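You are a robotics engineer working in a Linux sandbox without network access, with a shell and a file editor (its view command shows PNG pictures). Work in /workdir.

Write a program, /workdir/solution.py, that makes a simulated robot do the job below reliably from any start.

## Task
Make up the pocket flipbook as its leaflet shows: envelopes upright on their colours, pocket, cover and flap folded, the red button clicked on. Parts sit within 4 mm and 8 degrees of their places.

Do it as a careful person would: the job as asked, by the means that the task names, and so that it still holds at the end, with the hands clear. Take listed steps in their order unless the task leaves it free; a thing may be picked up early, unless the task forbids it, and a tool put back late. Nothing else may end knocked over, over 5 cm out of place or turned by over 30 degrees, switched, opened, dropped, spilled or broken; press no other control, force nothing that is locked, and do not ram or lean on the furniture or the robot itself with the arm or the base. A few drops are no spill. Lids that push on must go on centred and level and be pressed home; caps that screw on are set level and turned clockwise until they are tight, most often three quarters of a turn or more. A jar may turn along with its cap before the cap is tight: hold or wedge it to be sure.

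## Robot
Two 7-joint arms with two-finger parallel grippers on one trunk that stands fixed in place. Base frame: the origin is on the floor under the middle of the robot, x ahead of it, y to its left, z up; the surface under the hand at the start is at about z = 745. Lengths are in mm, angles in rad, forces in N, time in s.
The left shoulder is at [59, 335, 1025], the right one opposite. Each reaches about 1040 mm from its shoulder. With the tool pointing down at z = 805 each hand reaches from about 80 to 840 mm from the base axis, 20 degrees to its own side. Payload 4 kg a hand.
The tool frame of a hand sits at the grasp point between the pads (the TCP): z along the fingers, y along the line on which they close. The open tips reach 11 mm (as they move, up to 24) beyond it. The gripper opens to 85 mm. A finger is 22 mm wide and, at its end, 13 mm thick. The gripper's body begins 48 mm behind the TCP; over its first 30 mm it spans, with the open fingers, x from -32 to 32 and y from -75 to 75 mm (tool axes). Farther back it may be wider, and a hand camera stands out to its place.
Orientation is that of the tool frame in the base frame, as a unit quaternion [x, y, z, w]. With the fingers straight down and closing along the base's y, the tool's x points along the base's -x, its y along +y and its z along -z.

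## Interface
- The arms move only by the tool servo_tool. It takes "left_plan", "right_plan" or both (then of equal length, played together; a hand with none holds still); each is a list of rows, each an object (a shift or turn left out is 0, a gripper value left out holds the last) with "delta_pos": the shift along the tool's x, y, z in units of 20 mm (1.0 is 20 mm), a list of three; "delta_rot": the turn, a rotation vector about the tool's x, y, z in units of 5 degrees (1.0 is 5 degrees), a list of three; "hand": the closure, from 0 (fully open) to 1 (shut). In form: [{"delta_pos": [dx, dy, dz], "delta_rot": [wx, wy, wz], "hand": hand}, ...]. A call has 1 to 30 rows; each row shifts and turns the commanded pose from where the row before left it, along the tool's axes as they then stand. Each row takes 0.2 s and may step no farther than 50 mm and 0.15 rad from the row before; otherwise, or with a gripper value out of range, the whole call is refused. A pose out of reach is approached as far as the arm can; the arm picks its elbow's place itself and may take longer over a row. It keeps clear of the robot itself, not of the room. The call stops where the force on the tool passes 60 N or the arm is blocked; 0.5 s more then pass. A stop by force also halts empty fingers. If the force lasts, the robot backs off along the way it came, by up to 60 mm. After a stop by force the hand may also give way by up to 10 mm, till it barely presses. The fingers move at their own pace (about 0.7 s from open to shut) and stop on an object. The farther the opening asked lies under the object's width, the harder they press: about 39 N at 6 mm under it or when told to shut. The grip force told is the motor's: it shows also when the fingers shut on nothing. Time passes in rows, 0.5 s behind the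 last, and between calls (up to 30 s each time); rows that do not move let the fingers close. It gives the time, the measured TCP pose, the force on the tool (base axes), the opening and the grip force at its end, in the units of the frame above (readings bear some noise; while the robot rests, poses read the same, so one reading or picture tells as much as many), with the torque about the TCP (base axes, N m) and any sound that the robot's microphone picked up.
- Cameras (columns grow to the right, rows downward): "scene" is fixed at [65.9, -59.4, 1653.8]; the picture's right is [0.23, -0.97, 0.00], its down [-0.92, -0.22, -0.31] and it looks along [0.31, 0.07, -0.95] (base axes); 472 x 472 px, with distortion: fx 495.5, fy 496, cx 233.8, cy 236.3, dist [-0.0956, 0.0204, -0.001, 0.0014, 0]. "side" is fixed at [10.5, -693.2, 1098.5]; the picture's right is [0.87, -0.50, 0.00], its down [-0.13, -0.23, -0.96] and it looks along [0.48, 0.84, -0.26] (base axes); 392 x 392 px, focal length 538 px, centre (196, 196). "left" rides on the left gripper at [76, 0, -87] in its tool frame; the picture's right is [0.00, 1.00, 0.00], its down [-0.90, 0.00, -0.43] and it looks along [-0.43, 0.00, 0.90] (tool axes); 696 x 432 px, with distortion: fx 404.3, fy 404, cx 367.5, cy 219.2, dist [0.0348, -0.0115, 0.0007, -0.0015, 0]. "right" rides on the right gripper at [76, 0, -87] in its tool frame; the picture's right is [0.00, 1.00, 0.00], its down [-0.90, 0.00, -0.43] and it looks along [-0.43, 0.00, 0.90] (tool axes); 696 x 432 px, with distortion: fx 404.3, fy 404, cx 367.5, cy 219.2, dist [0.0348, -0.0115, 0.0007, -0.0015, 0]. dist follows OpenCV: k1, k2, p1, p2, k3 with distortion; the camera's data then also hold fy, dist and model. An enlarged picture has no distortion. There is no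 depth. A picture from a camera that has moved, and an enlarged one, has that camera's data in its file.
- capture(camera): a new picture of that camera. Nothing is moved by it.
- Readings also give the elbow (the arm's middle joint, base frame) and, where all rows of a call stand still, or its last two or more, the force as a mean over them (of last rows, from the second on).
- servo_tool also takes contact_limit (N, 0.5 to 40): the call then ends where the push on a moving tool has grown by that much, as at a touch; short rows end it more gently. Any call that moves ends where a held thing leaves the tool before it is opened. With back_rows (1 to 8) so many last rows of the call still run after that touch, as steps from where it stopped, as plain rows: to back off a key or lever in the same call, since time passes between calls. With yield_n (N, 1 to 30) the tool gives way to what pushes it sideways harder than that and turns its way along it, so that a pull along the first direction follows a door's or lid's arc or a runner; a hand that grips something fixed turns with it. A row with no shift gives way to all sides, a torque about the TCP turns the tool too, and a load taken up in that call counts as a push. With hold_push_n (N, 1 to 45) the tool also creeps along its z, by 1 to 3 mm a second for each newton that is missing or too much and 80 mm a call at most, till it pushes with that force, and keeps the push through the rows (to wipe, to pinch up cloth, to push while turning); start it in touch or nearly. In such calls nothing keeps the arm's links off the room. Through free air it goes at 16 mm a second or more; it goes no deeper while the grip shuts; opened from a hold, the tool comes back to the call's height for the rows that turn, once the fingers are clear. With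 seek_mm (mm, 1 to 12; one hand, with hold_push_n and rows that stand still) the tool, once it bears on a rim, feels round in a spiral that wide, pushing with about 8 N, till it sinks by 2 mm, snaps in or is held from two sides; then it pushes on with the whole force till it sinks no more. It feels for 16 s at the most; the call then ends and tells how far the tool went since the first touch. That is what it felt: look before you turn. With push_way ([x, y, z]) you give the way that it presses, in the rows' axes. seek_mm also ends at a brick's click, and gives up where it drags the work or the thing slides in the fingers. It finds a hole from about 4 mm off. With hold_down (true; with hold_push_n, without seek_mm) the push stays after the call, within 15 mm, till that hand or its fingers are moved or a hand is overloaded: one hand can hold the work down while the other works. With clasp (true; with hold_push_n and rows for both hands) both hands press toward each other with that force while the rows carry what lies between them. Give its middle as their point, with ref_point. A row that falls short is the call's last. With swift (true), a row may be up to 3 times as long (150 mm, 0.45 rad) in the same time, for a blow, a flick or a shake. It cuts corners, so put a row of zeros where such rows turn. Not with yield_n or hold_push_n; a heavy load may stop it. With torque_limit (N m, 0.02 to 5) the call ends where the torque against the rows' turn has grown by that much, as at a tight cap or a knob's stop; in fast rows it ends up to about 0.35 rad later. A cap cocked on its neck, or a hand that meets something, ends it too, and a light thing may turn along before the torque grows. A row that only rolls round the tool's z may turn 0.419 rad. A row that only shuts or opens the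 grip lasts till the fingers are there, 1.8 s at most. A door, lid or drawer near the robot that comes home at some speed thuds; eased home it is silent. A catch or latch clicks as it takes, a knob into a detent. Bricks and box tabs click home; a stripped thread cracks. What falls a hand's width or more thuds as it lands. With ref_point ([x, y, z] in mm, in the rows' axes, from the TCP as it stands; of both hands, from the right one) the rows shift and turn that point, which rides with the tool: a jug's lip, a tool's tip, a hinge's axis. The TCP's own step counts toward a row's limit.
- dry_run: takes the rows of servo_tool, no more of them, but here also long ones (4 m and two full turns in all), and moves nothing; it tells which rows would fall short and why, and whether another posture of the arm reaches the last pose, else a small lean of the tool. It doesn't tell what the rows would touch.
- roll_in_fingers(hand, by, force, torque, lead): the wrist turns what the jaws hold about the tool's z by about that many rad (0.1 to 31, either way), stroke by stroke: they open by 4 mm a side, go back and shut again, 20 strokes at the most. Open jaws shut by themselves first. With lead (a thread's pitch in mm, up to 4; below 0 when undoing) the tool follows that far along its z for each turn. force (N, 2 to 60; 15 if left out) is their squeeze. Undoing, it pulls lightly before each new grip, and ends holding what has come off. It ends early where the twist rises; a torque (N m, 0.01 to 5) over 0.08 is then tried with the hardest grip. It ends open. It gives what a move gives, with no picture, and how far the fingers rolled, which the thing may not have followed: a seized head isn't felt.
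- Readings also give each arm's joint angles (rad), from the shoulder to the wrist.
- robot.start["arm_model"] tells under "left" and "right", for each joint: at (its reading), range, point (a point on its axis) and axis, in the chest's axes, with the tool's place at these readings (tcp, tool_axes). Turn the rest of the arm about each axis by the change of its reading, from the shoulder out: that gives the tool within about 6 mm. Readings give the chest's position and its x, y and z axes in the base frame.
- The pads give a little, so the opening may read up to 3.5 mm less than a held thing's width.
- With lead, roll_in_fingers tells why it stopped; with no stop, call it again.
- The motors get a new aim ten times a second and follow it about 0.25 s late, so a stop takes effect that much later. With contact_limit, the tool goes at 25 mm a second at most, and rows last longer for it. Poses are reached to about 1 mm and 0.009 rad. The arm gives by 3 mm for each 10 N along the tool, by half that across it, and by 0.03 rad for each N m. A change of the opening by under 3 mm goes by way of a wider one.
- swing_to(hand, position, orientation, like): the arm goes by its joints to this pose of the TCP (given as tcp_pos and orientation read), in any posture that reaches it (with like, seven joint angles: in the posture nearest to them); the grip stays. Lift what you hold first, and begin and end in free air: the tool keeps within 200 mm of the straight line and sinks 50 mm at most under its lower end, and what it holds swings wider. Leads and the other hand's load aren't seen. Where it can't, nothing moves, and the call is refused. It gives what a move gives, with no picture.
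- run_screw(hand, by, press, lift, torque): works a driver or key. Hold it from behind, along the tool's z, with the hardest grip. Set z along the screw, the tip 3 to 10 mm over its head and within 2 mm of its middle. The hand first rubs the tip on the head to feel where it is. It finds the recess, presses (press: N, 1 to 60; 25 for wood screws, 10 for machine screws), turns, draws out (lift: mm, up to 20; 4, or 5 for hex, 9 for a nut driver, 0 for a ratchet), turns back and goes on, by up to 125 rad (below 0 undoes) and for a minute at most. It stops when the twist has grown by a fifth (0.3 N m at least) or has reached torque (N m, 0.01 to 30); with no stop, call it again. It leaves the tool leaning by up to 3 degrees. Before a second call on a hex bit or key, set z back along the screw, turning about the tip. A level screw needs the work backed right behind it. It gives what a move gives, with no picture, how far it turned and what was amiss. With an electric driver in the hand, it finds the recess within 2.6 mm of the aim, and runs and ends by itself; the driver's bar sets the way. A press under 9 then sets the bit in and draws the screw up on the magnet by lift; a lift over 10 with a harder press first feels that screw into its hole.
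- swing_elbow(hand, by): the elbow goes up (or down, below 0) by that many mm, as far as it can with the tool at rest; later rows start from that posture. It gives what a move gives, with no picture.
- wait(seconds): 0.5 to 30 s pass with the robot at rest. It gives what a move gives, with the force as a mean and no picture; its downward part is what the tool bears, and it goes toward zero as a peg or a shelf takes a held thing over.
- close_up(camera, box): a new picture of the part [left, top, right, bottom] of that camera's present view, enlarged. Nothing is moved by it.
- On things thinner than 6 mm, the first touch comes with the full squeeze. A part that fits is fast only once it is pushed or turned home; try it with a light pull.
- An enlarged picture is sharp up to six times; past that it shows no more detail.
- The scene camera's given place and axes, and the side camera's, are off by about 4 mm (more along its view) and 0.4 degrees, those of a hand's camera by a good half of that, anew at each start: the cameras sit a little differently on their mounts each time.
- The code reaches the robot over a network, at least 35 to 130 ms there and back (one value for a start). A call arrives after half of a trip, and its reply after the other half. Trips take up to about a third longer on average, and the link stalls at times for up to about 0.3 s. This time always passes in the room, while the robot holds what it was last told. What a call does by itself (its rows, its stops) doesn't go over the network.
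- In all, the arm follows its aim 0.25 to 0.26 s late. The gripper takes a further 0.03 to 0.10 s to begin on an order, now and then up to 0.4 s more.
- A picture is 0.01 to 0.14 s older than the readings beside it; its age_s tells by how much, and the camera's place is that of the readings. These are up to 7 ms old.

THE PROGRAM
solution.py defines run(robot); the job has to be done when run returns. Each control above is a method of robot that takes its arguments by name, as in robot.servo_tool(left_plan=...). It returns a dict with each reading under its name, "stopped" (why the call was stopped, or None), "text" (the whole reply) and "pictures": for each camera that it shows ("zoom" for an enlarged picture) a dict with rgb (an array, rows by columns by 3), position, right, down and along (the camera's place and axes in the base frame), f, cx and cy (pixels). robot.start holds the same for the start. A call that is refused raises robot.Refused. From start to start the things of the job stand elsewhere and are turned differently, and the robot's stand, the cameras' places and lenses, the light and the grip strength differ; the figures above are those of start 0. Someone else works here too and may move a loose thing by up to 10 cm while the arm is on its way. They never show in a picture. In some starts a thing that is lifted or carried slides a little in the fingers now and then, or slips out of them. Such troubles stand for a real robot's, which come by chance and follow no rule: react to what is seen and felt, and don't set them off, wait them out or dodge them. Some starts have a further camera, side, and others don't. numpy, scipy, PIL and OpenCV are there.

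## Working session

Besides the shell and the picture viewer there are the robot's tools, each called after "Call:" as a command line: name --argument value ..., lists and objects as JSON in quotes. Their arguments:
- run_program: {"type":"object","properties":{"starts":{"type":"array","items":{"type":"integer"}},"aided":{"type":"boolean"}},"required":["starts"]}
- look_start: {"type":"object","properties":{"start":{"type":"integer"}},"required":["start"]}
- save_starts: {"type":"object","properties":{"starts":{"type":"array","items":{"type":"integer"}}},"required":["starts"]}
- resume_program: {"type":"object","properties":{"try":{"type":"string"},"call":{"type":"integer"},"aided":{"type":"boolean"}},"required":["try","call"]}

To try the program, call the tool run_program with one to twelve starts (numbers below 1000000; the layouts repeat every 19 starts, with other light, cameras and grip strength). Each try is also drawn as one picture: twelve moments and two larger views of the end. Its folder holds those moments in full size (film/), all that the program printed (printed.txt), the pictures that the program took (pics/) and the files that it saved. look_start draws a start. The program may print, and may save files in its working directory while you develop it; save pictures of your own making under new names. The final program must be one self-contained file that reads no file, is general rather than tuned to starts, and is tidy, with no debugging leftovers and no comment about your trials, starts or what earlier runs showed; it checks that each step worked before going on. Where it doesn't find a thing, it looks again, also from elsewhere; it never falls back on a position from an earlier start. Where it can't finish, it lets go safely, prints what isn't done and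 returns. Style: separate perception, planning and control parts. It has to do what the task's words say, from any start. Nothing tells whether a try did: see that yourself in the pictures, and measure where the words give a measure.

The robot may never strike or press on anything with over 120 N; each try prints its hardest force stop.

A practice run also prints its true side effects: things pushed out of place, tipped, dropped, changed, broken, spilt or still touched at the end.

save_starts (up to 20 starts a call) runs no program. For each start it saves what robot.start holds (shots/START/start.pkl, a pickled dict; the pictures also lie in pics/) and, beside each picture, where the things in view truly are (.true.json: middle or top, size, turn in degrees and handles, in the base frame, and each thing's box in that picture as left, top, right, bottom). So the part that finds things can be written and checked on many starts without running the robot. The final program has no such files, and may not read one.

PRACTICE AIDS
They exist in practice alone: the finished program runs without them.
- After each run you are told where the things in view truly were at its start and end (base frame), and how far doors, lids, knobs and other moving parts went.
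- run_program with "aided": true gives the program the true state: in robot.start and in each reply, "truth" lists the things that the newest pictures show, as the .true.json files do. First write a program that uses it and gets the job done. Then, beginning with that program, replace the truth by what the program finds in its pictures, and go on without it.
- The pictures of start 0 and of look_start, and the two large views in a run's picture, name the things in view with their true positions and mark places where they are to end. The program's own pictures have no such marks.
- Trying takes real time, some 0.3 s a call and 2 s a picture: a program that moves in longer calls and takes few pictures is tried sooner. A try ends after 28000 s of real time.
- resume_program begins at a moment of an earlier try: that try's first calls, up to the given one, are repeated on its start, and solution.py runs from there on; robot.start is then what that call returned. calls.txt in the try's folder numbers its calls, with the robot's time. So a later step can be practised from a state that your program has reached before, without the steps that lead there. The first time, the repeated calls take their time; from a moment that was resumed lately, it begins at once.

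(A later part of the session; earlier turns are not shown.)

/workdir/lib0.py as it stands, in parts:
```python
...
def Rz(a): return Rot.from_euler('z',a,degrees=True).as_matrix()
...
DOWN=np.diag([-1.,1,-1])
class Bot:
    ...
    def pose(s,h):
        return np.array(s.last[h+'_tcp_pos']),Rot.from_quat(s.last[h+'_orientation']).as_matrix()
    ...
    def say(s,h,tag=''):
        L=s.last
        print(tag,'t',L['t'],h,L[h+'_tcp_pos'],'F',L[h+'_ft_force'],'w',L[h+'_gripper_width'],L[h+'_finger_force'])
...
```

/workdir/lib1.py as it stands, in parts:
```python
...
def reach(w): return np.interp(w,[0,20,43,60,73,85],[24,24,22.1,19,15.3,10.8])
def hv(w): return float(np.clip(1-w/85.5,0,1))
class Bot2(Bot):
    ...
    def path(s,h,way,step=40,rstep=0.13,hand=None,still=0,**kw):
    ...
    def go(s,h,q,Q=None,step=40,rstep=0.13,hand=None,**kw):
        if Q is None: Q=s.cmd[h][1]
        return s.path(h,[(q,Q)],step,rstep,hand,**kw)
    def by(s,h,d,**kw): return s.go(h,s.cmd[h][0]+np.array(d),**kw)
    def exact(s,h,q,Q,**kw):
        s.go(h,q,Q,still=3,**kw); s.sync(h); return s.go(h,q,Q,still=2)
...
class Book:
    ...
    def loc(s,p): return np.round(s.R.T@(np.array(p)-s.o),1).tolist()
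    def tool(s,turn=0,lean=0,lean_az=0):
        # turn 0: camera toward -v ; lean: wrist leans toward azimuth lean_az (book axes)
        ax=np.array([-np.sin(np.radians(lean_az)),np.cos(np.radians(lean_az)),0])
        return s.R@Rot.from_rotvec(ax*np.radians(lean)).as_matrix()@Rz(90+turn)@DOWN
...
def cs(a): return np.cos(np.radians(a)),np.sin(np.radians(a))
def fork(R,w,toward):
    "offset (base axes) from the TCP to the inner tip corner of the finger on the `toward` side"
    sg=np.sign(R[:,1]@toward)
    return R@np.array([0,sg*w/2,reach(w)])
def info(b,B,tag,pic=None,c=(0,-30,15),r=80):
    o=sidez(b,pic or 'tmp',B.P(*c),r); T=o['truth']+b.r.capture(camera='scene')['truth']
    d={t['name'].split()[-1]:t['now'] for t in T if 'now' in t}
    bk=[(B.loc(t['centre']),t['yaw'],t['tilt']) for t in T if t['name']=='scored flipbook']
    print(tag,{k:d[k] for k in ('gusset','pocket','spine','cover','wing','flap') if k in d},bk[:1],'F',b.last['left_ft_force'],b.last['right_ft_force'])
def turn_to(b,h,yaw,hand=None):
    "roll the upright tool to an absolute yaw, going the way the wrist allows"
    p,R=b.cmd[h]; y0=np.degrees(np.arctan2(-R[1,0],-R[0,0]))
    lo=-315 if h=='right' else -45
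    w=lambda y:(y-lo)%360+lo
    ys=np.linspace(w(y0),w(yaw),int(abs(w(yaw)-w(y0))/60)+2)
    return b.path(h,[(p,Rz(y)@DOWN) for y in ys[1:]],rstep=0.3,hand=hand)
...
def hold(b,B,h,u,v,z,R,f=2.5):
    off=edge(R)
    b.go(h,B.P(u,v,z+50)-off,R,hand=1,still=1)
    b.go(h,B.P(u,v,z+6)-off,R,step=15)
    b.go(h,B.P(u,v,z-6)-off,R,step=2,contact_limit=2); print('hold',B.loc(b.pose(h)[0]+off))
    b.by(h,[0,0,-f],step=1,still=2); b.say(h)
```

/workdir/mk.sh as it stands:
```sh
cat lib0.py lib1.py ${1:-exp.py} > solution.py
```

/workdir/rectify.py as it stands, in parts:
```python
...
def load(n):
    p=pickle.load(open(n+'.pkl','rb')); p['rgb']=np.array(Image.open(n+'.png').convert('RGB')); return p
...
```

View /workdir/view/a.png

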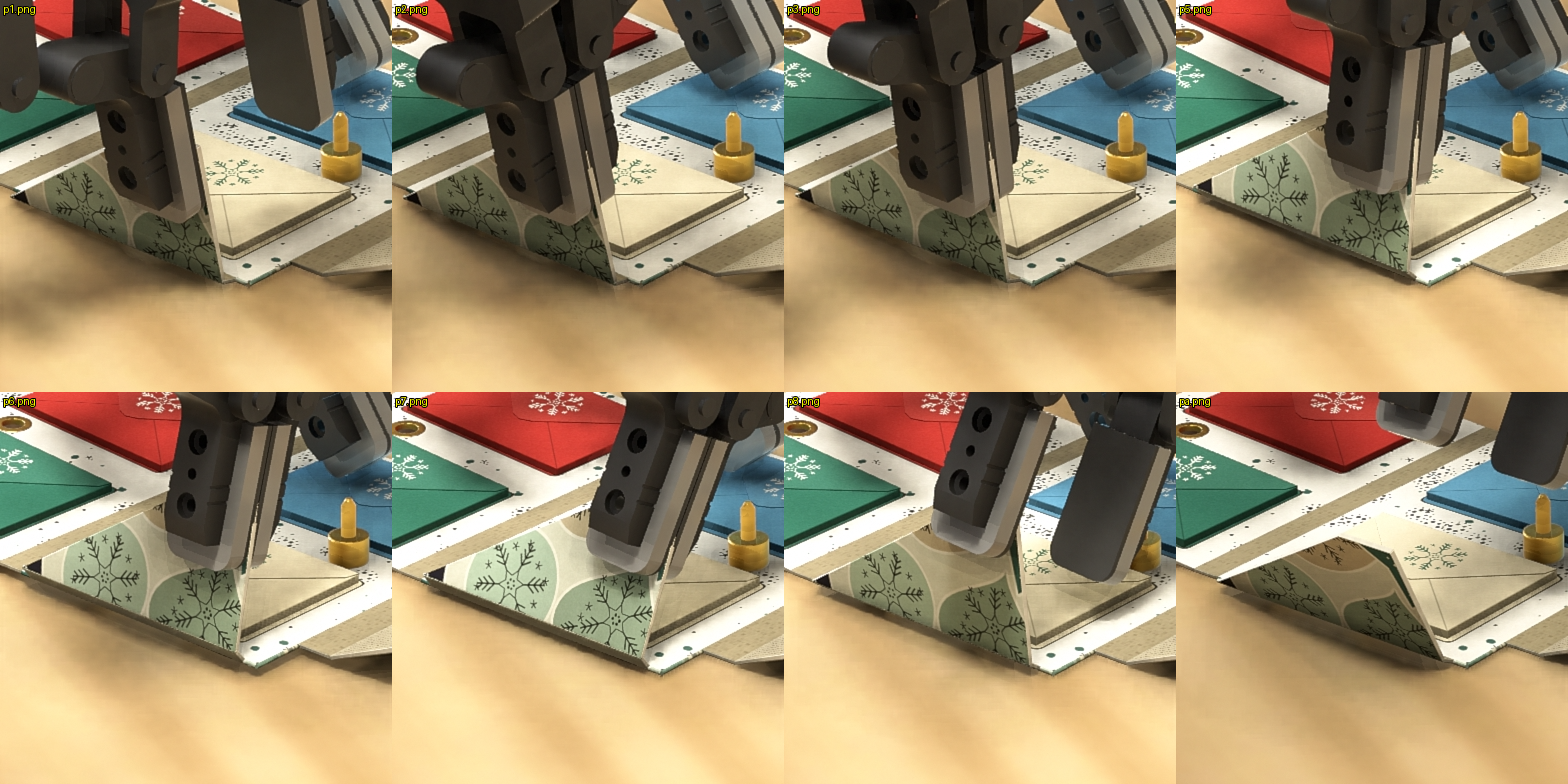

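```bash
cd /workdir
cat > coll.py <<'E'
import numpy as np
from scipy.spatial import cKDTree
from lib0 import *
exec(open('/workdir/lib1.py').read())
from functools import lru_cache
def box(x,y,z,s=4):
    g=[np.linspace(a,b,max(2,int(abs(b-a)/s)+2)) for a,b in (x,y,z)]
    P=np.stack(np.meshgrid(*g,indexing='ij'),-1); m=np.ones(P.shape[:3],bool); m[1:-1,1:-1,1:-1]=False
    return P[m]
def cyl(r,z,s=7):
    a=np.linspace(0,2*np.pi,int(2*np.pi*r/s)); return np.array([[r*np.cos(t),r*np.sin(t),k] for t in a for k in np.linspace(*z,int(abs(z[1]-z[0])/s)+2)])
@lru_cache(None)
def hand(w):
    r=reach(w); h=w/2; P=[]
    for sg in(1,-1):
        for x,y,z,s in [((-11,11),(h,h+6.4),(r-37.5,r),2),((-11,11),(h+6.4,h+13),(r-37.5,r-6.5),2),((-14.5,14.5),(h,h+15),(r-61,r-36),4),((-8,8),(h+15,h+30),(r-61,r-42),4),((-19,19),(0,h/2+17),(-70,r-58),5),((-14,14),(58,75),(-70,-33),4),((-14,14),(40,70),(-95,-70),5)]:
            P.append(box(x,y,z,s)*[1,sg,1])
    P+=[box((-19,19),(-42,42),(-100,-50),6),cyl(38,(-165,-98)),cyl(42,(-260,-165)),cyl(50,(-360,-260)),box((-55,-30),(-18,18),(-122,-80),6),box((65,100),(-16,16),(-118,-82),5),box((35,70),(-6,6),(-125,-103),6),box((35,80),(-50,50),(-163,-135),7)]
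    return np.vstack(P)
class Bk(Book):
    def __init__(s): super().__init__([0,0],0); s.o=np.zeros(3)
B=Bk()
def cloud(p,R,w): return p+hand(int(w))@R.T
def gap(a,b):
    d,i=cKDTree(a).query(b,distance_upper_bound=80); k=d.argmin(); return round(float(min(d[k],80)),1),np.round(b[k]).tolist()
def leafgap(a,v0=70):
    "distance to a leaflet leaning back 33 deg whose foot is at v0"
    c,s=cs(33); m=a[:,2]<300
    return round(float(((v0-a[m,1])*c+a[m,2]*s).min()),1)
def lowest(a,far=40,p=None):
    m=np.linalg.norm(a-p,axis=1)>far; return round(float(a[m,2].min()),1)
def tipped(P,R,w=0):
    H=hand(int(w)); H=H[H[:,2]>reach(w)-0.1]@R.T; lo=H[H[:,2]<H[:,2].min()+0.3].mean(0); return np.array(P)-lo
if __name__=='__main__':
    L=B.tool(90,35,180); l=cloud(tipped([-15,38,4],L),L,0)
    for tot in (100,110,120):
        R=B.tool(90,90-tot,-90); c,s=cs(tot); print(tot,gap(l,cloud(B.P(28,-60-20*c,5+20*s)-fork(R,0,-B.v),R,0)))
E
python3 coll.py
```

```text
100 (17.9, [14.0, 20.0, 132.0])
110 (1.0, [3.0, 32.0, 173.0])
120 (1.0, [-10.0, 21.0, 153.0])
```

```bash
cd /workdir; cat > d1.py <<'E'
from coll import *
print('pocket')
for lean in (20,25,30):
    L=B.tool(-90,lean,180); p=tipped([-20,8,4],L,44); l=cloud(p,L,44)
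    g=[]
    for (v,z,ln,w) in [(-100,4,28,40),(-62,26,20,40),(-38,8,20,50),(-28,8,20,50)]:
        R=B.tool(90,ln,-90); g.append(gap(l,cloud(B.P(28,v,z)-fork(R,w,-B.v),R,w)))
    print(lean,g,'leaf',leafgap(l),'low',lowest(l,60,p))
print('cover')
for az,turn,lean,tu,tv in [(0,0,35,33,-50),(-20,-20,35,32,-52),(-40,-40,35,32,-52)]:
  R=B.tool(turn,lean,az); p=tipped([tu,tv,5.5],R,0); r=cloud(p,R,0)
  cg=[]
  for be in (60,45,35,30,25,20):
    c,s=cs(be); cv=box((0,83),(-60,60),(-3.7,0.4),2); cv=cv[(cv[:,2]>-0.5)|((cv[:,0]<73)&(abs(cv[:,1])<53))]
    cv=np.c_[-43+cv[:,0]*c-cv[:,2]*s,cv[:,1],9+cv[:,0]*s+cv[:,2]*c]
    cg.append(gap(r,cv)[0])
  print((az,turn,lean),'cover gap',cg,'low',lowest(r,45,p))
  for v0 in (25,35):
   for ln in (0,15,25):
    g=[]
    for be in (90,60,45,30,22):
        c,s=cs(be); L=B.tool(0,ln,180); l=cloud(B.P(-43+70*c,v0,9+70*s)-fork(L,25,-B.u),L,25); g.append(gap(l,r)[0])
    print('   v0',v0,'lean',ln,g,'leaf',leafgap(l))
E
python3 d1.py
```

```text
pocket
20 [(28.9, [14.0, -68.0, 62.0]), (6.9, [14.0, 0.0, 123.0]), (2.5, [9.0, -9.0, 124.0]), (2.1, [9.0, -4.0, 122.0])] leaf 18.8 low 54.6
25 [(34.2, [14.0, -68.0, 62.0]), (17.3, [14.0, 0.0, 123.0]), (11.3, [-27.0, -37.0, 116.0]), (9.8, [-27.0, -37.0, 112.0])] leaf 17.7 low 52.5
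30 [(38.7, [17.0, -56.0, 35.0]), (27.8, [14.0, -4.0, 126.0]), (19.6, [-27.0, -66.0, 105.0]), (12.1, [-27.0, -22.0, 117.0])] leaf 16.4 low 49.5
cover
(0, 0, 35) cover gap [15.1, 13.9, 4.6, 7.4, 3.7, 0.4] low 12.8
   v0 25 lean 0 [41.3, 9.0, 6.0, 3.3, 1.2] leaf 47.7
   v0 25 lean 15 [49.4, 33.7, 16.0, 6.2, 6.0] leaf 46.8
   v0 25 lean 25 [51.1, 46.5, 33.6, 16.7, 9.5] leaf 46.2
   v0 35 lean 0 [43.8, 17.4, 16.0, 3.4, 1.5] leaf 39.3
   v0 35 lean 15 [59.0, 36.8, 21.8, 16.1, 12.4] leaf 38.4
   v0 35 lean 25 [60.9, 53.7, 36.7, 22.4, 17.6] leaf 37.8
(-20, -20, 35) cover gap [12.6, 11.1, 2.7, 5.2, 0.7, 0.4] low 12.8
   v0 25 lean 0 [41.8, 30.9, 17.3, 2.9, 1.3] leaf 47.7
   v0 25 lean 15 [43.3, 39.5, 33.4, 16.0, 7.6] leaf 46.8
   v0 25 lean 25 [44.3, 40.6, 38.5, 27.9, 18.4] leaf 46.2
   v0 35 lean 0 [51.0, 30.9, 17.4, 3.5, 1.1] leaf 39.3
   v0 35 lean 15 [52.9, 49.2, 33.4, 16.0, 7.5] leaf 38.4
   v0 35 lean 25 [53.7, 50.0, 46.1, 27.9, 18.3] leaf 37.8
(-40, -40, 35) cover gap [12.4, 9.6, 1.7, 2.8, 0.7, 0.5] low 12.8
   v0 25 lean 0 [38.4, 29.2, 17.3, 2.8, 1.1] leaf 47.7
   v0 25 lean 15 [40.7, 32.9, 29.5, 11.6, 3.9] leaf 46.8
   v0 25 lean 25 [42.6, 33.4, 30.1, 26.4, 17.1] leaf 46.2
   v0 35 lean 0 [46.7, 29.3, 17.3, 2.9, 1.2] leaf 39.3
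   v0 35 lean 15 [49.3, 42.2, 29.5, 11.6, 3.6] leaf 38.4
   v0 35 lean 25 [50.8, 43.4, 40.0, 26.8, 17.2] leaf 37.8
```

```bash
cd /workdir; cat >> lib1.py <<'E'
def lowpt(R,w):
    c=[R@np.array([x,sg*y,reach(w)]) for x in(-8,8) for y in (w/2,w/2+6.35) for sg in(1,-1)]
    z=min(q[2] for q in c); return np.mean([q for q in c if q[2]<z+0.3],0)
def hold2(b,B,h,u,v,z,R,w=0,f=4):
    off=lowpt(R,w)
    b.go(h,B.P(u,v,z+50)-off,R,hand=hv(w),still=1)
    b.go(h,B.P(u,v,z+7)-off,R,step=15)
    b.go(h,B.P(u,v,z-6)-off,R,step=2,contact_limit=2); print('hold',B.loc(b.pose(h)[0]+off))
    b.by(h,[0,0,-f],step=1,still=2); b.say(h)
E
cat > exp.py <<'E'
def run(robot):
    b=Bot2(robot)
    B=Book([325.5,0],-68.8)
    b.go('left',[380,250,950]); turn_to(b,'left',21+270,hv(44))
    hold2(b,B,'left',-22,8,4,B.tool(-90,30,180),44,5)
    h='right'; w=46
    b.go(h,[330,-250,950]); turn_to(b,h,21-270)
    R=B.tool(90,25,-90)
    off=fork(R,w,-B.v)
    b.go(h,B.P(28,-106,60)-off,R,hand=hv(w)); b.say(h)
    b.exact(h,B.P(28,-104,4.3)-off,R,step=20); print(B.loc(b.pose(h)[0]+off))
    b.go(h,B.P(28,-95,4.3)-off,R,step=3,still=2); b.say(h,'under')
    way=[]
    for k,a in enumerate((15,25,35,50,65,80,100,120,140,155)):
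        c,s=cs(a); r=np.interp(a,[0,50,90],[30,27,25])
        way.append((B.P(28,-64.7+np.interp(a,[60,140],[0,2])-r*c,1+np.interp(a,[60,140],[0,2])+r*s)-off,R))
    b.path(h,way,step=3)
    V=(20,-55,10),45
    b.go(h,B.P(28,-38,2)-off,R,step=1.5,contact_limit=2); p=B.loc(b.pose(h)[0]+off); print(p)
    info(b,B,'touch','p0',*V)
    z=p[2]-1.5
    for k,v in enumerate([-38,-35,-33,-31,-29,-27,-25]):
        b.go(h,B.P(28,v,z)-off,R,step=1,still=3)
        info(b,B,(v,z),f'p{k+1}',*V)
    b.by(h,[0,0,60],step=10,still=3)
    info(b,B,'free','pa',*V)
    b.go(h,[330,-250,950],Rz(21-270)@DOWN); turn_to(b,h,21,1)
    b.by('left',[0,0,50]); b.go('left',[380,250,950],Rz(21+270)@DOWN); turn_to(b,'left',21,hv(40))
    hold2(b,B,h,33,-48,5.5,B.tool(0,35,0),0,4)
    info(b,B,'held','pb',*V)
    h='left'; w=40; R=B.tool(0,35,180); off=fork(R,w,-B.u)
    b.go(h,B.P(-142,35,60)-off,R); b.exact(h,B.P(-140,35,9)-off,R,step=20)
    b.go(h,B.P(-140,35,0)-off,R,step=1,contact_limit=2); p=B.loc(b.pose(h)[0]+off); print('table',p)
    b.by(h,[0,0,0.5],still=2)
    V=(-125,35,10),45
    info(b,B,'table','pc',*V)
E
sh mk.sh
```

```text
(no output)
```

Call:
resume_program --try "runs/006_start0" --call 66 --aided true

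```text
start 0: the program ran to its end; ended at 195 s after 61 calls; force stops 0; side effects: none; picture: runs/012_start0/film.png
truly, at the start (base frame, mm): scored flipbook middle [326.0, 0.0, 755.0], turned -69.0 degrees; hook-backed envelope middle [450.0, 196.0, 759.0], turned -83.0 degrees; hook-backed envelope middle [347.0, -198.0, 759.0], turned -85.0 degrees; hook-backed envelope middle [432.0, -191.0, 759.0], turned -85.0 degrees; hook-backed envelope middle [365.0, 185.0, 759.0], turned -83.0 degrees; closure button middle [485.0, 4.0, 751.0], turned -83.0 degrees; tall fir half middle [531.0, 310.0, 797.0], turned -90.0 degrees; pocket flipbook leaflet middle [636.0, 41.0, 878.0], turned -89.0 degrees; window wall middle [469.0, 330.0, 780.0], turned -90.0 degrees; envelope rest middle [407.0, 190.0, 751.0], turned 7.0 degrees; snowy roof middle [372.0, 298.0, 775.0], turned -90.0 degrees; gable wall middle [531.0, 394.0, 806.0], turned -90.0 degrees; short fir half middle [469.0, 414.0, 785.0], turned -90.0 degrees; envelope rest middle [390.0, -194.0, 751.0], turned 5.0 degrees; scored flipbook cover middle [292.0, 87.0, 751.0], turned to 6.9 degrees (shut 90.0, open 0.0); scored flipbook spine middle [308.0, 44.0, 746.0], turned to -0.0 degrees (shut 90.0, open 0.0)
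truly, at the end (base frame, mm): scored flipbook middle [326.0, 0.0, 755.0], turned -69.0 degrees; hook-backed envelope middle [321.0, 97.0, 750.0], turned -69.0 degrees; hook-backed envelope middle [262.0, 76.0, 750.0], turned -69.0 degrees; hook-backed envelope middle [355.0, 12.0, 748.0], turned -69.0 degrees; hook-backed envelope middle [297.0, -10.0, 748.0], turned -69.0 degrees; closure button middle [485.0, 4.0, 751.0], turned -83.0 degrees; scored flipbook closure flap middle [351.0, -65.0, 753.0], turned to 22.0 degrees (shut 90.0, open 0.0); scored flipbook wing middle [343.0, -45.0, 746.0], turned to 0.5 degrees (shut 90.0, open 0.0); scored flipbook pocket middle [256.0, -39.0, 751.0], turned to 20.0 degrees (shut 90.0, open 0.0); scored flipbook gusset middle [267.0, -22.0, 746.0], turned to 0.9 degrees (shut 90.0, open 0.0); scored flipbook cover middle [292.0, 88.0, 748.0], turned to 3.9 degrees (shut 90.0, open 0.0); envelope rest middle [407.0, 190.0, 751.0], turned 7.0 degrees; scored flipbook spine middle [308.0, 45.0, 746.0], turned to -0.5 degrees (shut 90.0, open 0.0); envelope rest middle [390.0, -194.0, 751.0], turned 5.0 degrees; snowy roof middle [372.0, 298.0, 775.0], turned -90.0 degrees; battery tea light middle [270.0, 305.0, 763.0], turned -90.0 degrees
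truly, parts that move: scored flipbook cover turns from 90 (shut) to 0 (open) degrees: 6.9 at the start, 3.8 to 6.9 on the way, 3.9 at the end; scored flipbook spine turns from 90 (shut) to 0 (open) degrees: -0 at the start, -0.5 to 0.6 on the way, -0.5 at the end; scored flipbook closure flap turns from 90 (shut) to 0 (open) degrees: 22 at the start, 22 to 22 on the way, 22 at the end; scored flipbook wing turns from 90 (shut) to 0 (open) degrees: 0.5 at the start, 0.5 to 0.5 on the way, 0.5 at the end; scored flipbook gusset turns from 90 (shut) to 0 (open) degrees: 0.9 at the start, 0.9 to 0.9 on the way, 0.9 at the end; scored flipbook pocket turns from 90 (shut) to 0 (open) degrees: 20 at the start, 20 to 20 on the way, 20 at the end
hold [-22.8, 8.6, 5.3]
 t 111.2 left [324.0, 27.7, 772.7] F [-1.7, 2.5, 12.3] w 44.6 1.5
 t 120.2 right [260.8, -93.0, 853.0] F [-0.3, -0.1, 0.6] w 45.3 0.0
[61.0, -104.9, 74.2]
under t 123.7 right [269.2, -87.8, 847.9] F [0.3, 0.7, 0.5] w 45.3 0.0
[60.8, -39.3, 67.5]
touch {'gusset': 0.9, 'pocket': 20.0, 'spine': 0.5, 'cover': 3.9, 'wing': 0.5, 'flap': 22.0} [([0.2, 0.5, 10.0], -69.0, 0)] F [-2.1, 1.4, 12.6] [0.8, -0.3, 0.7]
(-38, 66.0) {'gusset': 0.9, 'pocket': 20.0, 'spine': 0.5, 'cover': 3.9, 'wing': 0.5, 'flap': 22.0} [([0.2, 0.5, 10.0], -69.0, 0)] F [-1.2, 0.7, 11.8] [0.1, 0.3, 0.0]
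(-35, 66.0) {'gusset': 0.9, 'pocket': 20.0, 'spine': 0.5, 'cover': 3.9, 'wing': 0.5, 'flap': 22.0} [([0.2, 0.5, 10.0], -69.0, 0)] F [-1.3, 0.8, 12.4] [0.6, 0.0, -0.5]
(-33, 66.0) {'gusset': 0.9, 'pocket': 20.0, 'spine': 0.5, 'cover': 3.9, 'wing': 0.5, 'flap': 22.0} [([0.2, 0.5, 10.0], -69.0, 0)] F [-1.4, 1.5, 11.7] [0.2, -0.2, -0.6]
(-31, 66.0) {'gusset': 0.9, 'pocket': 20.0, 'spine': 0.5, 'cover': 3.9, 'wing': 0.5, 'flap': 22.0} [([0.2, 0.5, 10.0], -69.0, 0)] F [-1.7, 1.0, 12.5] [0.6, -0.9, -0.7]
(-29, 66.0) {'gusset': 0.9, 'pocket': 20.0, 'spine': 0.5, 'cover': 3.9, 'wing': 0.5, 'flap': 22.0} [([0.2, 0.5, 10.0], -69.0, 0)] F [-0.9, 0.9, 12.2] [0.1, 0.8, -0.4]
(-27, 66.0) {'gusset': 0.9, 'pocket': 20.0, 'spine': 0.5, 'cover': 3.9, 'wing': 0.5, 'flap': 22.0} [([0.2, 0.5, 10.0], -69.0, 0)] F [-1.8, 0.7, 11.8] [-0.3, 0.0, -0.7]
(-25, 66.0) {'gusset': 0.9, 'pocket': 20.0, 'spine': 0.5, 'cover': 3.9, 'wing': 0.5, 'flap': 22.0} [([0.2, 0.5, 10.0], -69.0, 0)] F [-1.1, 1.2, 11.8] [-0.3, 0.3, 0.3]
free {'gusset': 0.9, 'pocket': 20.0, 'spine': 0.5, 'cover': 3.9, 'wing': 0.5, 'flap': 22.0} [([0.2, 0.5, 10.0], -69.0, 0)] F [-1.6, 0.9, 11.1] [-0.7, 0.4, 0.1]
hold [66.5, -50.7, 64.7]
 t 184.9 right [305.6, -88.5, 829.7] F [0.3, -0.4, -0.5] w 0.0 28.3
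held {'gusset': 0.9, 'pocket': 20.0, 'spine': -0.5, 'cover': 3.9, 'wing': 0.5, 'flap': 22.0} [([0.2, 0.5, 10.0], -69.0, 0)] F [0.2, 0.3, 0.6] [0.3, -0.4, -0.5]
table [-154.7, 58.7, 64.1]
table {'gusset': 0.9, 'pocket': 20.0, 'spine': -0.5, 'cover': 3.9, 'wing': 0.5, 'flap': 22.0} [([0.2, 0.5, 10.0], -69.0, 0)] F [0.1, -0.7, -0.2] [0.6, 0.5, -0.3]
```

```bash
cd /workdir; sed -n 66,84p runs/012_start0/calls.txt | tr '\n' ';'; cat > exp.py <<'E'
def run(robot):
    b=Bot2(robot)
    B=Book([325.5,0],-68.8)
    h='right'; w=46
    R=B.tool(90,25,-90)
    off=fork(R,w,-B.v)
    print(robot.start['text'])
    p,R0=b.pose(h)
    rows=b.rows(p,R0,[(B.P(28,-104,30)-off,R)],40,0.13)
    o=robot.dry_run(right_plan=rows); print(o)
    o=b.go(h,B.P(28,-104,30)-off,R); print(o['text'])
E
sh mk.sh
```

```text
66 98.5 s servo_tool;67 99.2 s servo_tool;68 104.0 s servo_tool;69 106.4 s servo_tool;70 107.6 s servo_tool;71 109.2 s servo_tool;72 111.2 s servo_tool;73 112.2 s servo_tool;74 116.7 s servo_tool;75 120.2 s servo_tool;76 121.0 s servo_tool;77 122.0 s servo_tool;78 123.7 s servo_tool;79 130.6 s servo_tool;80 132.8 s servo_tool;81 132.8 s capture;82 132.9 s close_up;83 133.1 s capture;84 139.7 s servo_tool;
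```

View /workdir/runs/012_start0/film.png

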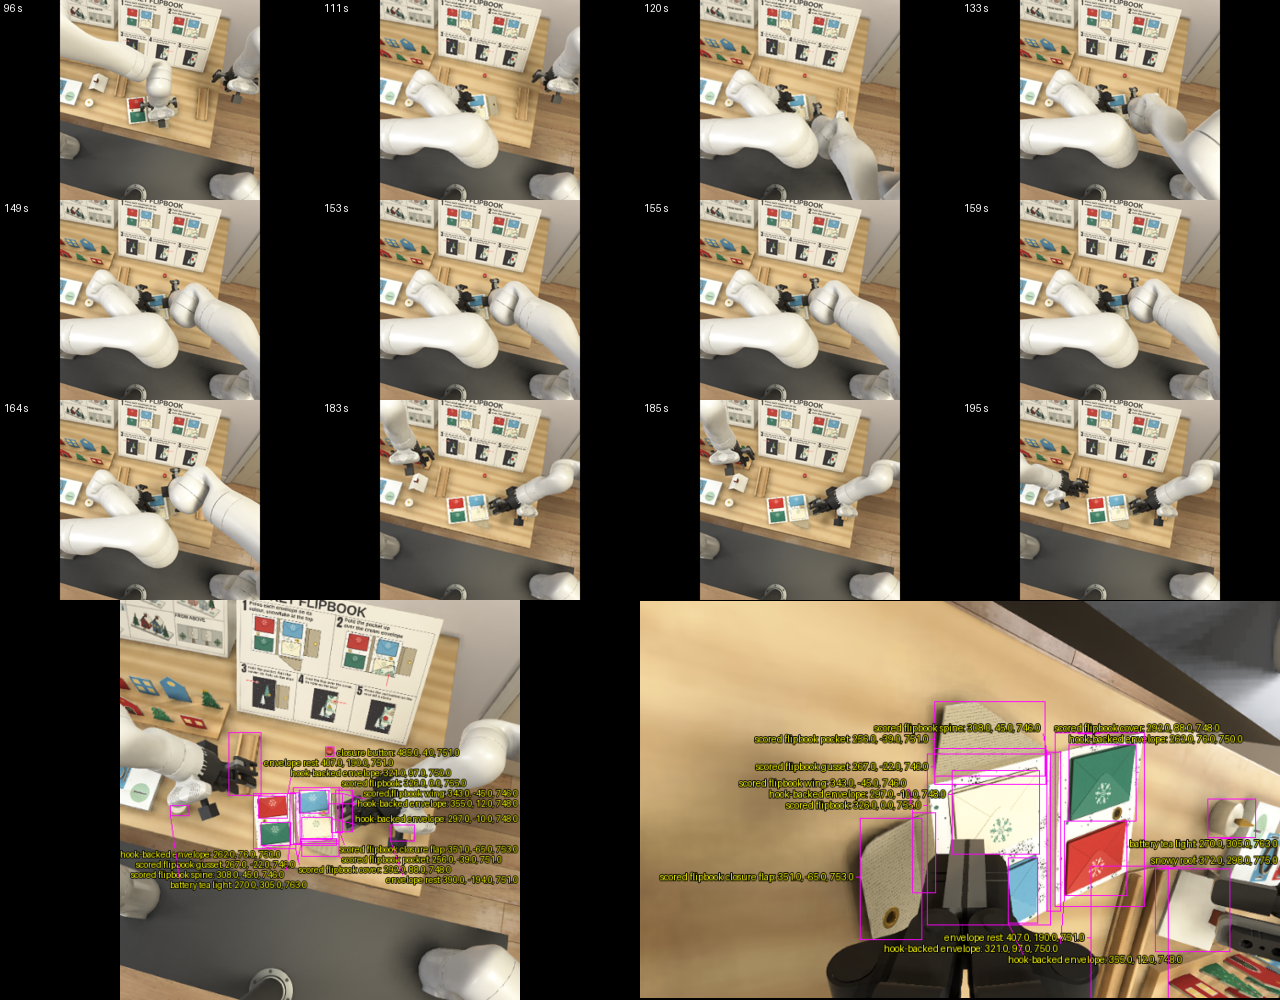

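Call:
resume_program --try "runs/012_start0" --call 75 --aided true

```text
start 0: the program ran to its end; ended at 119 s after 2 calls; force stops 0; side effects: folio cream is still touched; folio blue is still touched; picture: runs/013_start0/film.png
truly, at the start (base frame, mm): scored flipbook middle [326.0, 0.0, 755.0], turned -69.0 degrees; hook-backed envelope middle [450.0, 196.0, 759.0], turned -83.0 degrees; hook-backed envelope middle [347.0, -198.0, 759.0], turned -85.0 degrees; hook-backed envelope middle [432.0, -191.0, 759.0], turned -85.0 degrees; hook-backed envelope middle [365.0, 185.0, 759.0], turned -83.0 degrees; closure button middle [485.0, 4.0, 751.0], turned -83.0 degrees; tall fir half middle [531.0, 310.0, 797.0], turned -90.0 degrees; pocket flipbook leaflet middle [636.0, 41.0, 878.0], turned -89.0 degrees; window wall middle [469.0, 330.0, 780.0], turned -90.0 degrees; envelope rest middle [407.0, 190.0, 751.0], turned 7.0 degrees; snowy roof middle [372.0, 298.0, 775.0], turned -90.0 degrees; gable wall middle [531.0, 394.0, 806.0], turned -90.0 degrees; short fir half middle [469.0, 414.0, 785.0], turned -90.0 degrees; envelope rest middle [390.0, -194.0, 751.0], turned 5.0 degrees; scored flipbook cover middle [292.0, 87.0, 751.0], turned to 6.9 degrees (shut 90.0, open 0.0); scored flipbook spine middle [308.0, 44.0, 746.0], turned to -0.0 degrees (shut 90.0, open 0.0)
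truly, at the end (base frame, mm): scored flipbook middle [326.0, 0.0, 755.0], turned -69.0 degrees; hook-backed envelope middle [320.0, 97.0, 751.0], turned -69.0 degrees; hook-backed envelope middle [262.0, 75.0, 751.0], turned -69.0 degrees; hook-backed envelope middle [355.0, 12.0, 748.0], turned -69.0 degrees; hook-backed envelope middle [297.0, -10.0, 748.0], turned -69.0 degrees; closure button middle [485.0, 4.0, 751.0], turned -83.0 degrees; scored flipbook spine middle [308.0, 45.0, 746.0], turned to 0.5 degrees (shut 90.0, open 0.0); scored flipbook cover middle [291.0, 87.0, 749.0], turned to 3.9 degrees (shut 90.0, open 0.0); scored flipbook wing middle [343.0, -45.0, 746.0], turned to 0.5 degrees (shut 90.0, open 0.0); scored flipbook gusset middle [268.0, -23.0, 746.0], turned to 0.9 degrees (shut 90.0, open 0.0); scored flipbook pocket middle [257.0, -39.0, 751.0], turned to 20.0 degrees (shut 90.0, open 0.0); scored flipbook closure flap middle [351.0, -65.0, 752.0], turned to 22.0 degrees (shut 90.0, open 0.0); envelope rest middle [407.0, 190.0, 751.0], turned 7.0 degrees; envelope rest middle [390.0, -194.0, 751.0], turned 5.0 degrees; snowy roof middle [372.0, 298.0, 775.0], turned -90.0 degrees; battery tea light middle [270.0, 305.0, 763.0], turned -90.0 degrees
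truly, parts that move: scored flipbook cover turns from 90 (shut) to 0 (open) degrees: 6.9 at the start, 3.8 to 6.9 on the way, 3.9 at the end; scored flipbook spine turns from 90 (shut) to 0 (open) degrees: -0 at the start, -0.3 to 0.5 on the way, 0.5 at the end; scored flipbook closure flap turns from 90 (shut) to 0 (open) degrees: 22 at the start, 22 to 22 on the way, 22 at the end; scored flipbook wing turns from 90 (shut) to 0 (open) degrees: 0.5 at the start, 0.5 to 0.5 on the way, 0.5 at the end; scored flipbook gusset turns from 90 (shut) to 0 (open) degrees: 0.9 at the start, 0.9 to 0.9 on the way, 0.9 at the end; scored flipbook pocket turns from 90 (shut) to 0 (open) degrees: 20 at the start, 20 to 20 on the way, 20 at the end
andles': [[261.0, 111.0, 751.0]], 'moves': 'turns', 'axis': [0.93, 0.37, 0.0], 'pivot': [307.0, 49.0, 746.0], 'now': 3.9, 'shut_open': [90.0, 0.0]}, {'name': 'scored flipbook wing', 'centre': [343.0, -45.0, 746.0], 'moves': 'turns', 'axis': [-0.93, -0.37, 0.0], 'pivot': [341.0, -40.0, 746.0], 'now': 0.5, 'shut_open': [90.0, 0.0]}, {'name': 'scored flipbook gusset', 'centre': [268.0, -23.0, 746.0], 'moves': 'turns', 'axis': [-0.37, 0.93, 0.0], 'pivot': [270.0, -22.0, 746.0], 'now': 0.9, 'shut_open': [90.0, 0.0]}, {'name': 'scored flipbook pocket', 'centre': [257.0, -39.0, 751.0], 'handles': [[249.0, -58.0, 756.0]], 'moves': 'turns', 'axis': [-0.37, 0.93, 0.0], 'pivot': [266.0, -23.0, 746.0], 'now': 20.0, 'shut_open': [90.0, 0.0]}, {'name': 'scored flipbook closure flap', 'centre': [351.0, -65.0, 752.0], 'handles': [[355.0, -73.0, 756.0]], 'moves': 'turns', 'axis': [-0.93, -0.37, 0.0], 'pivot': [345.0, -50.0, 746.0], 'now': 22.0, 'shut_open': [90.0, 0.0]}, {'name': 'envelope rest', 'centre': [407.0, 190.0, 751.0], 'size': [150.0, 52.0, 13.0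], 'yaw': 7.0, 'tilt': 0, 'foot_top_z': [745.0, 758.0]}, {'name': 'envelope rest', 'centre': [390.0, -194.0, 751.0], 'size': [150.0, 52.0, 13.0], 'yaw': 5.0, 'tilt': 0, 'foot_top_z': [745.0, 758.0]}, {'name': 'snowy roof', 'centre': [372.0, 298.0, 775.0], 'size': [76.0, 76.0, 61.0], 'yaw': -90.0, 'tilt': 0, 'foot_top_z': [745.0, 806.0]}, {'name': 'battery tea light', 'centre': [270.0, 305.0, 763.0], 'size': [38.0, 38.0, 36.0], 'yaw': -90.0, 'tilt': 0, 'foot_top_z': [745.0, 781.0]}], 'pictures': {}}
t: 118.9
left_tcp_pos: [323.9, 27.0, 772.8]
left_orientation: [0.547, 0.796, -0.147, 0.214]
left_ft_force: [-0.7, -0.2, 11.5]
left_moment: [-0.04, 0.08, 0.01]
left_gripper_width: 44.3
left_finger_force: 1.6
left_joint angles: [1.436, 1.068, 1.229, 2.499, -1.955, 1.312, -0.791]
left_elbow: [116.4, -35.0, 1224.5]
right_tcp_pos: [264.2, -100.7, 858.4]
right_orientation: [0.812, -0.557, 0.098, -0.141]
right_ft_force: [0.2, -0.4, 0.8]
right_moment: [-0.02, 0.01, 0.0]
right_gripper_width: 45.2
right_finger_force: 0.0
right_joint angles: [2.039, 0.41, 1.286, 2.531, -0.974, 0.286, -1.127]
right_elbow: [-9.7, -171.4, 1411.0]
right hand out of reach, approached as far as the arm can: row 1 (row 1: joint 4 at its end (1 is at the shoulder); short by 34.0 mm and 0.052 rad)
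right joints allow a turn about the tool's z of: [0.175, 0.0]
chest position: [-0.2, -0.0, 1025.0]
chest axes: [[1.0, 0.0, 0.0001], [0.0, 1.0, 0.0], [-0.0001, 0.0, 1.0]]
```

```bash
cd /workdir; cut -c1-900 runs/013_start0/printed.txt | grep -v -e moment -e finger_f -e chest | head -40
```

```text
t: 118.0
left_tcp_pos: [323.9, 27.0, 772.8]
left_orientation: [0.547, 0.796, -0.147, 0.214]
left_ft_force: [-1.7, -0.5, 12.3]
left_gripper_width: 44.3
left_joint angles: [1.436, 1.068, 1.229, 2.499, -1.955, 1.312, -0.791]
left_elbow: [116.4, -35.0, 1224.5]
right_tcp_pos: [264.0, -100.4, 858.6]
right_orientation: [0.812, -0.557, 0.099, -0.141]
right_ft_force: [0.0, 1.6, 0.4]
right_gripper_width: 45.2
right_joint angles: [2.046, 0.414, 1.292, 2.529, -0.97, 0.291, -1.133]
right_elbow: [-9.3, -167.0, 1406.4]
right hand out of reach, approached as far as the arm can: row 5 (row 5: joint 4 at its end (1 is at the shoulder); short by 10.0 mm and 0.017 rad)
right joints allow a turn about the tool's z of: [0.175, 0.0]
{'stopped': None, 'text': 'right hand would fall short: row 1, 2 (row 1: joint 4 at its end (1 is at the shoulder); short by 35.0 mm and 0.052 rad; another posture of the arm reaches the last pose)', 'right hand would fall short': 'row 1, 2 (row 1: joint 4 at its end (1 is at the shoulder); short by 35.0 mm and 0.052 rad; another posture of the arm reaches the last pose)', 'truth': [{'name': 'scored flipbook', 'centre': [326.0, 0.0, 755.0], 'size': [86.0, 120.0, 19.0], 'yaw': -69.0, 'tilt': 0, 'foot_top_z': [745.0, 764.0]}, {'name': 'hook-backed envelope', 'centre': [320.0, 97.0, 751.0], 'size': [62.0, 44.0, 3.0], 'yaw': -69.0, 'tilt': 4, 'foot_top_z': [747.0, 755.0]}, {'name': 'hook-backed envelope', 'centre': [262.0, 75.0, 751.0], 'size': [62.0, 44.0, 3.0], 'yaw': -69.0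, 'tilt': 4, 'foot_top_z': [747.0, 755.0]}, {'name': 'hook-backed envelope', 'centre': [355.0, 12.0, 748.0], 'size': [
t: 118.9
left_tcp_pos: [323.9, 27.0, 772.8]
left_orientation: [0.547, 0.796, -0.147, 0.214]
left_ft_force: [-0.7, -0.2, 11.5]
left_gripper_width: 44.3
left_joint angles: [1.436, 1.068, 1.229, 2.499, -1.955, 1.312, -0.791]
left_elbow: [116.4, -35.0, 1224.5]
right_tcp_pos: [264.2, -100.7, 858.4]
right_orientation: [0.812, -0.557, 0.098, -0.141]
right_ft_force: [0.2, -0.4, 0.8]
right_gripper_width: 45.2
right_joint angles: [2.039, 0.41, 1.286, 2.531, -0.974, 0.286, -1.127]
right_elbow: [-9.7, -171.4, 1411.0]
right hand out of reach, approached as far as the arm can: row 1 (row 1: joint 4 at its end (1 is at the shoulder); short by 34.0 mm and 0.052 rad)
right joints allow a turn about the tool's z of: [0.175, 0.0]
```

```bash
cd /workdir
cat > kin.py <<'E'
class Kin:
    def __init__(s,model,chest):
        s.at=np.array(model['at']); s.lim=np.array(model['range']); s.pt=np.array(model['point'])+chest
        s.ax=np.array(model['axis']); s.ax/=np.linalg.norm(s.ax,axis=1)[:,None]
        s.tcp=np.array(model['tcp'])+chest; s.R=Rot.from_matrix(np.array(model['tool_axes']).T).as_matrix()
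    def fk(s,q):
        M=np.eye(3); t=np.zeros(3); pts=[]; axs=[]
        for a,p,T in zip(s.ax,s.pt,Rot.from_rotvec(s.ax*(q-s.at)[:,None]).as_matrix()):
            pts.append(M@p+t); axs.append(M@a)
            t=t+M@(p-T@p); M=M@T
        return M@s.tcp+t,M@s.R,np.array(pts),np.array(axs)
    def ik(s,p,R,q,elbow=None,n=60):
        q=np.array(q,float)
        for _ in range(n):
            p0,R0,pts,axs=s.fk(q)
            e=np.r_[(p-p0)/300,Rot.from_matrix(R@R0.T).as_rotvec()]
            J=np.vstack([np.cross(axs,p0-pts).T/300,axs.T])
            if elbow is not None:
                Je=np.cross(axs,pts[3]-pts).T/300; Je[:,3:]=0
                n_=np.cross(pts[5]-pts[1],elbow); n_/=np.linalg.norm(n_)
                e=np.r_[e,-n_@(pts[3]-pts[1])/300]; J=np.vstack([J,n_@Je])
            if np.abs(e).max()<1e-3: return q
            d=J.T@np.linalg.solve(J@J.T+1e-3*np.eye(len(e)),e)
            q+=d*min(1,0.4/np.abs(d).max())
        return None
E
cat > t1.py <<'E'
from lib0 import *
exec(open('kin.py').read())
d=pickle.load(open('shots/0/start.pkl','rb'))
K={h:Kin(d['arm_model'][h],np.array(d['chest position'])) for h in('left','right')}
for h,q,p in [('left',[1.436, 1.068, 1.229, 2.499, -1.955, 1.312, -0.791],[323.9, 27.0, 772.8]),('right',[2.039, 0.41, 1.286, 2.531, -0.974, 0.286, -1.127],[264.2, -100.7, 858.4]),('right',[0.3, 0.948, -0.935, 1.408, 0.421, 1.452, 2.267],[326.3, 0.2, 879.7])]:
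    P,R,pts,_=K[h].fk(np.array(q)); print(P-p,pts[3],np.linalg.norm(pts[5]-pts[1]),Rot.from_matrix(R).as_quat().round(3))
exec(open('lib1.py').read())
np.set_printoptions(precision=2,suppress=True)
B=Book([400,-20],-90)
for h,sg,P,R in [('left',1,B.P(-135,35,25),B.tool(0,25,180)),('left',1,B.P(30,35,35),B.tool(0,25,180)),('left',1,B.P(-20,8,25),B.tool(-90,30,180)),('right',-1,B.P(28,-100,25),B.tool(90,20,-90)),('right',-1,B.P(33,-50,25),B.tool(0,35,0)),('right',-1,B.P(20,0,45),B.tool(0))]:
    print(h,P)
    for sw in (0,20,40,60):
        c,s=cs(sw); q=K[h].ik(P,R,K[h].at,np.array([0,sg*s,c])); 
        if q is not None: print('  ',sw,(q+np.pi)%(2*np.pi)-np.pi,K[h].fk(q)[2][3].round())
E
python3 t1.py
```

```text
[ 0.791395   -0.10001084  0.45501546] [ 119.42585298  -36.88816428 1222.57167214] 258.0717989201332 [ 0.547  0.796 -0.147  0.215]
[ 0.10966885 -0.26342197  0.14306994] [  -9.4415834  -170.785908   1408.46881344] 248.125075582677 [ 0.812 -0.557  0.098 -0.142]
[-0.38102851 -0.09427566 -0.17491182] [ 385.88057469 -237.46499816 1274.64537676] 561.8252479427467 [-0.177  0.959 -0.04  -0.217]
left [435. 115. 770.]
   0 [ 0.23  0.71  0.02  2.07 -1.07  0.51 -2.37] [ 327.  272. 1345.]
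   20 [-0.11  0.78 -0.47  2.06 -0.37  0.28 -3.01] [ 350.  369. 1327.]
   40 [-0.36  0.94 -0.87  2.05  0.77  0.35  2.2 ] [ 373.  455. 1277.]
   60 [-0.49  1.16 -1.18  2.05  1.23  0.63  1.81] [ 393.  519. 1200.]
left [435. -50. 780.]
   0 [ 0.6   0.76  0.02  1.85 -0.95  0.47 -2.88] [ 302.  172. 1331.]
   20 [ 0.33  0.8  -0.38  1.84 -0.3   0.31  2.85] [ 347.  238. 1318.]
   40 [ 0.11  0.92 -0.75  1.83  0.64  0.36  2.01] [ 392.  300. 1282.]
   60 [-0.04  1.11 -1.09  1.82  1.17  0.59  1.59] [ 434.  354. 1217.]
left [408.   0. 770.]
   0 [ 0.48  0.74  0.02  2.06 -1.41  0.49 -0.71] [ 315.  203. 1335.]
   20 [ 0.17  0.8  -0.42  2.05 -1.03  0.2  -1.  ] [ 357.  285. 1320.]
   40 [-0.07  0.94 -0.8   2.04  0.94  0.18 -2.89] [ 397.  360. 1276.]
   60 [-0.22  1.15 -1.12  2.03  1.43  0.49  3.  ] [ 431.  423. 1201.]
right [300. -48. 770.]
   0 [1.14 0.62 0.03 2.3  1.37 0.3  2.26] [ 166. -110. 1368.]
   20 [ 0.96  0.64 -0.22  2.3   1.44  0.45  2.19] [ 207. -129. 1364.]
   40 [ 0.77  0.69 -0.48  2.29  1.5   0.61  2.15] [ 253. -150. 1352.]
   60 [ 0.57  0.8  -0.79  2.28  1.54  0.85  2.13] [ 316. -176. 1321.]
right [350. -53. 770.]
   0 [ 0.35  0.74  0.03  2.33 -1.79  0.61 -1.71] [ 327. -239. 1337.]
   20 [ 0.    0.8  -0.44  2.32 -1.97  0.29 -1.48] [ 360. -335. 1320.]
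   40 [-0.25  0.96 -0.83  2.31 -0.51 -0.13 -2.88] [ 390. -423. 1269.]
   60 [-0.41  1.19 -1.14  2.3   1.88  0.43  1.07] [ 413. -492. 1187.]
right [400. -40. 790.]
   0 [ 0.72  0.67  0.02  1.84 -0.02  0.63  2.46] [ 261. -162. 1354.]
   20 [ 0.45  0.72 -0.38  1.83  0.4   0.67  2.08] [ 309. -216. 1344.]
   40 [ 0.24  0.82 -0.73  1.82  0.75  0.8   1.78] [ 358. -265. 1315.]
   60 [ 0.08  0.99 -1.06  1.82  1.03  1.01  1.55] [ 408. -310. 1261.]
```

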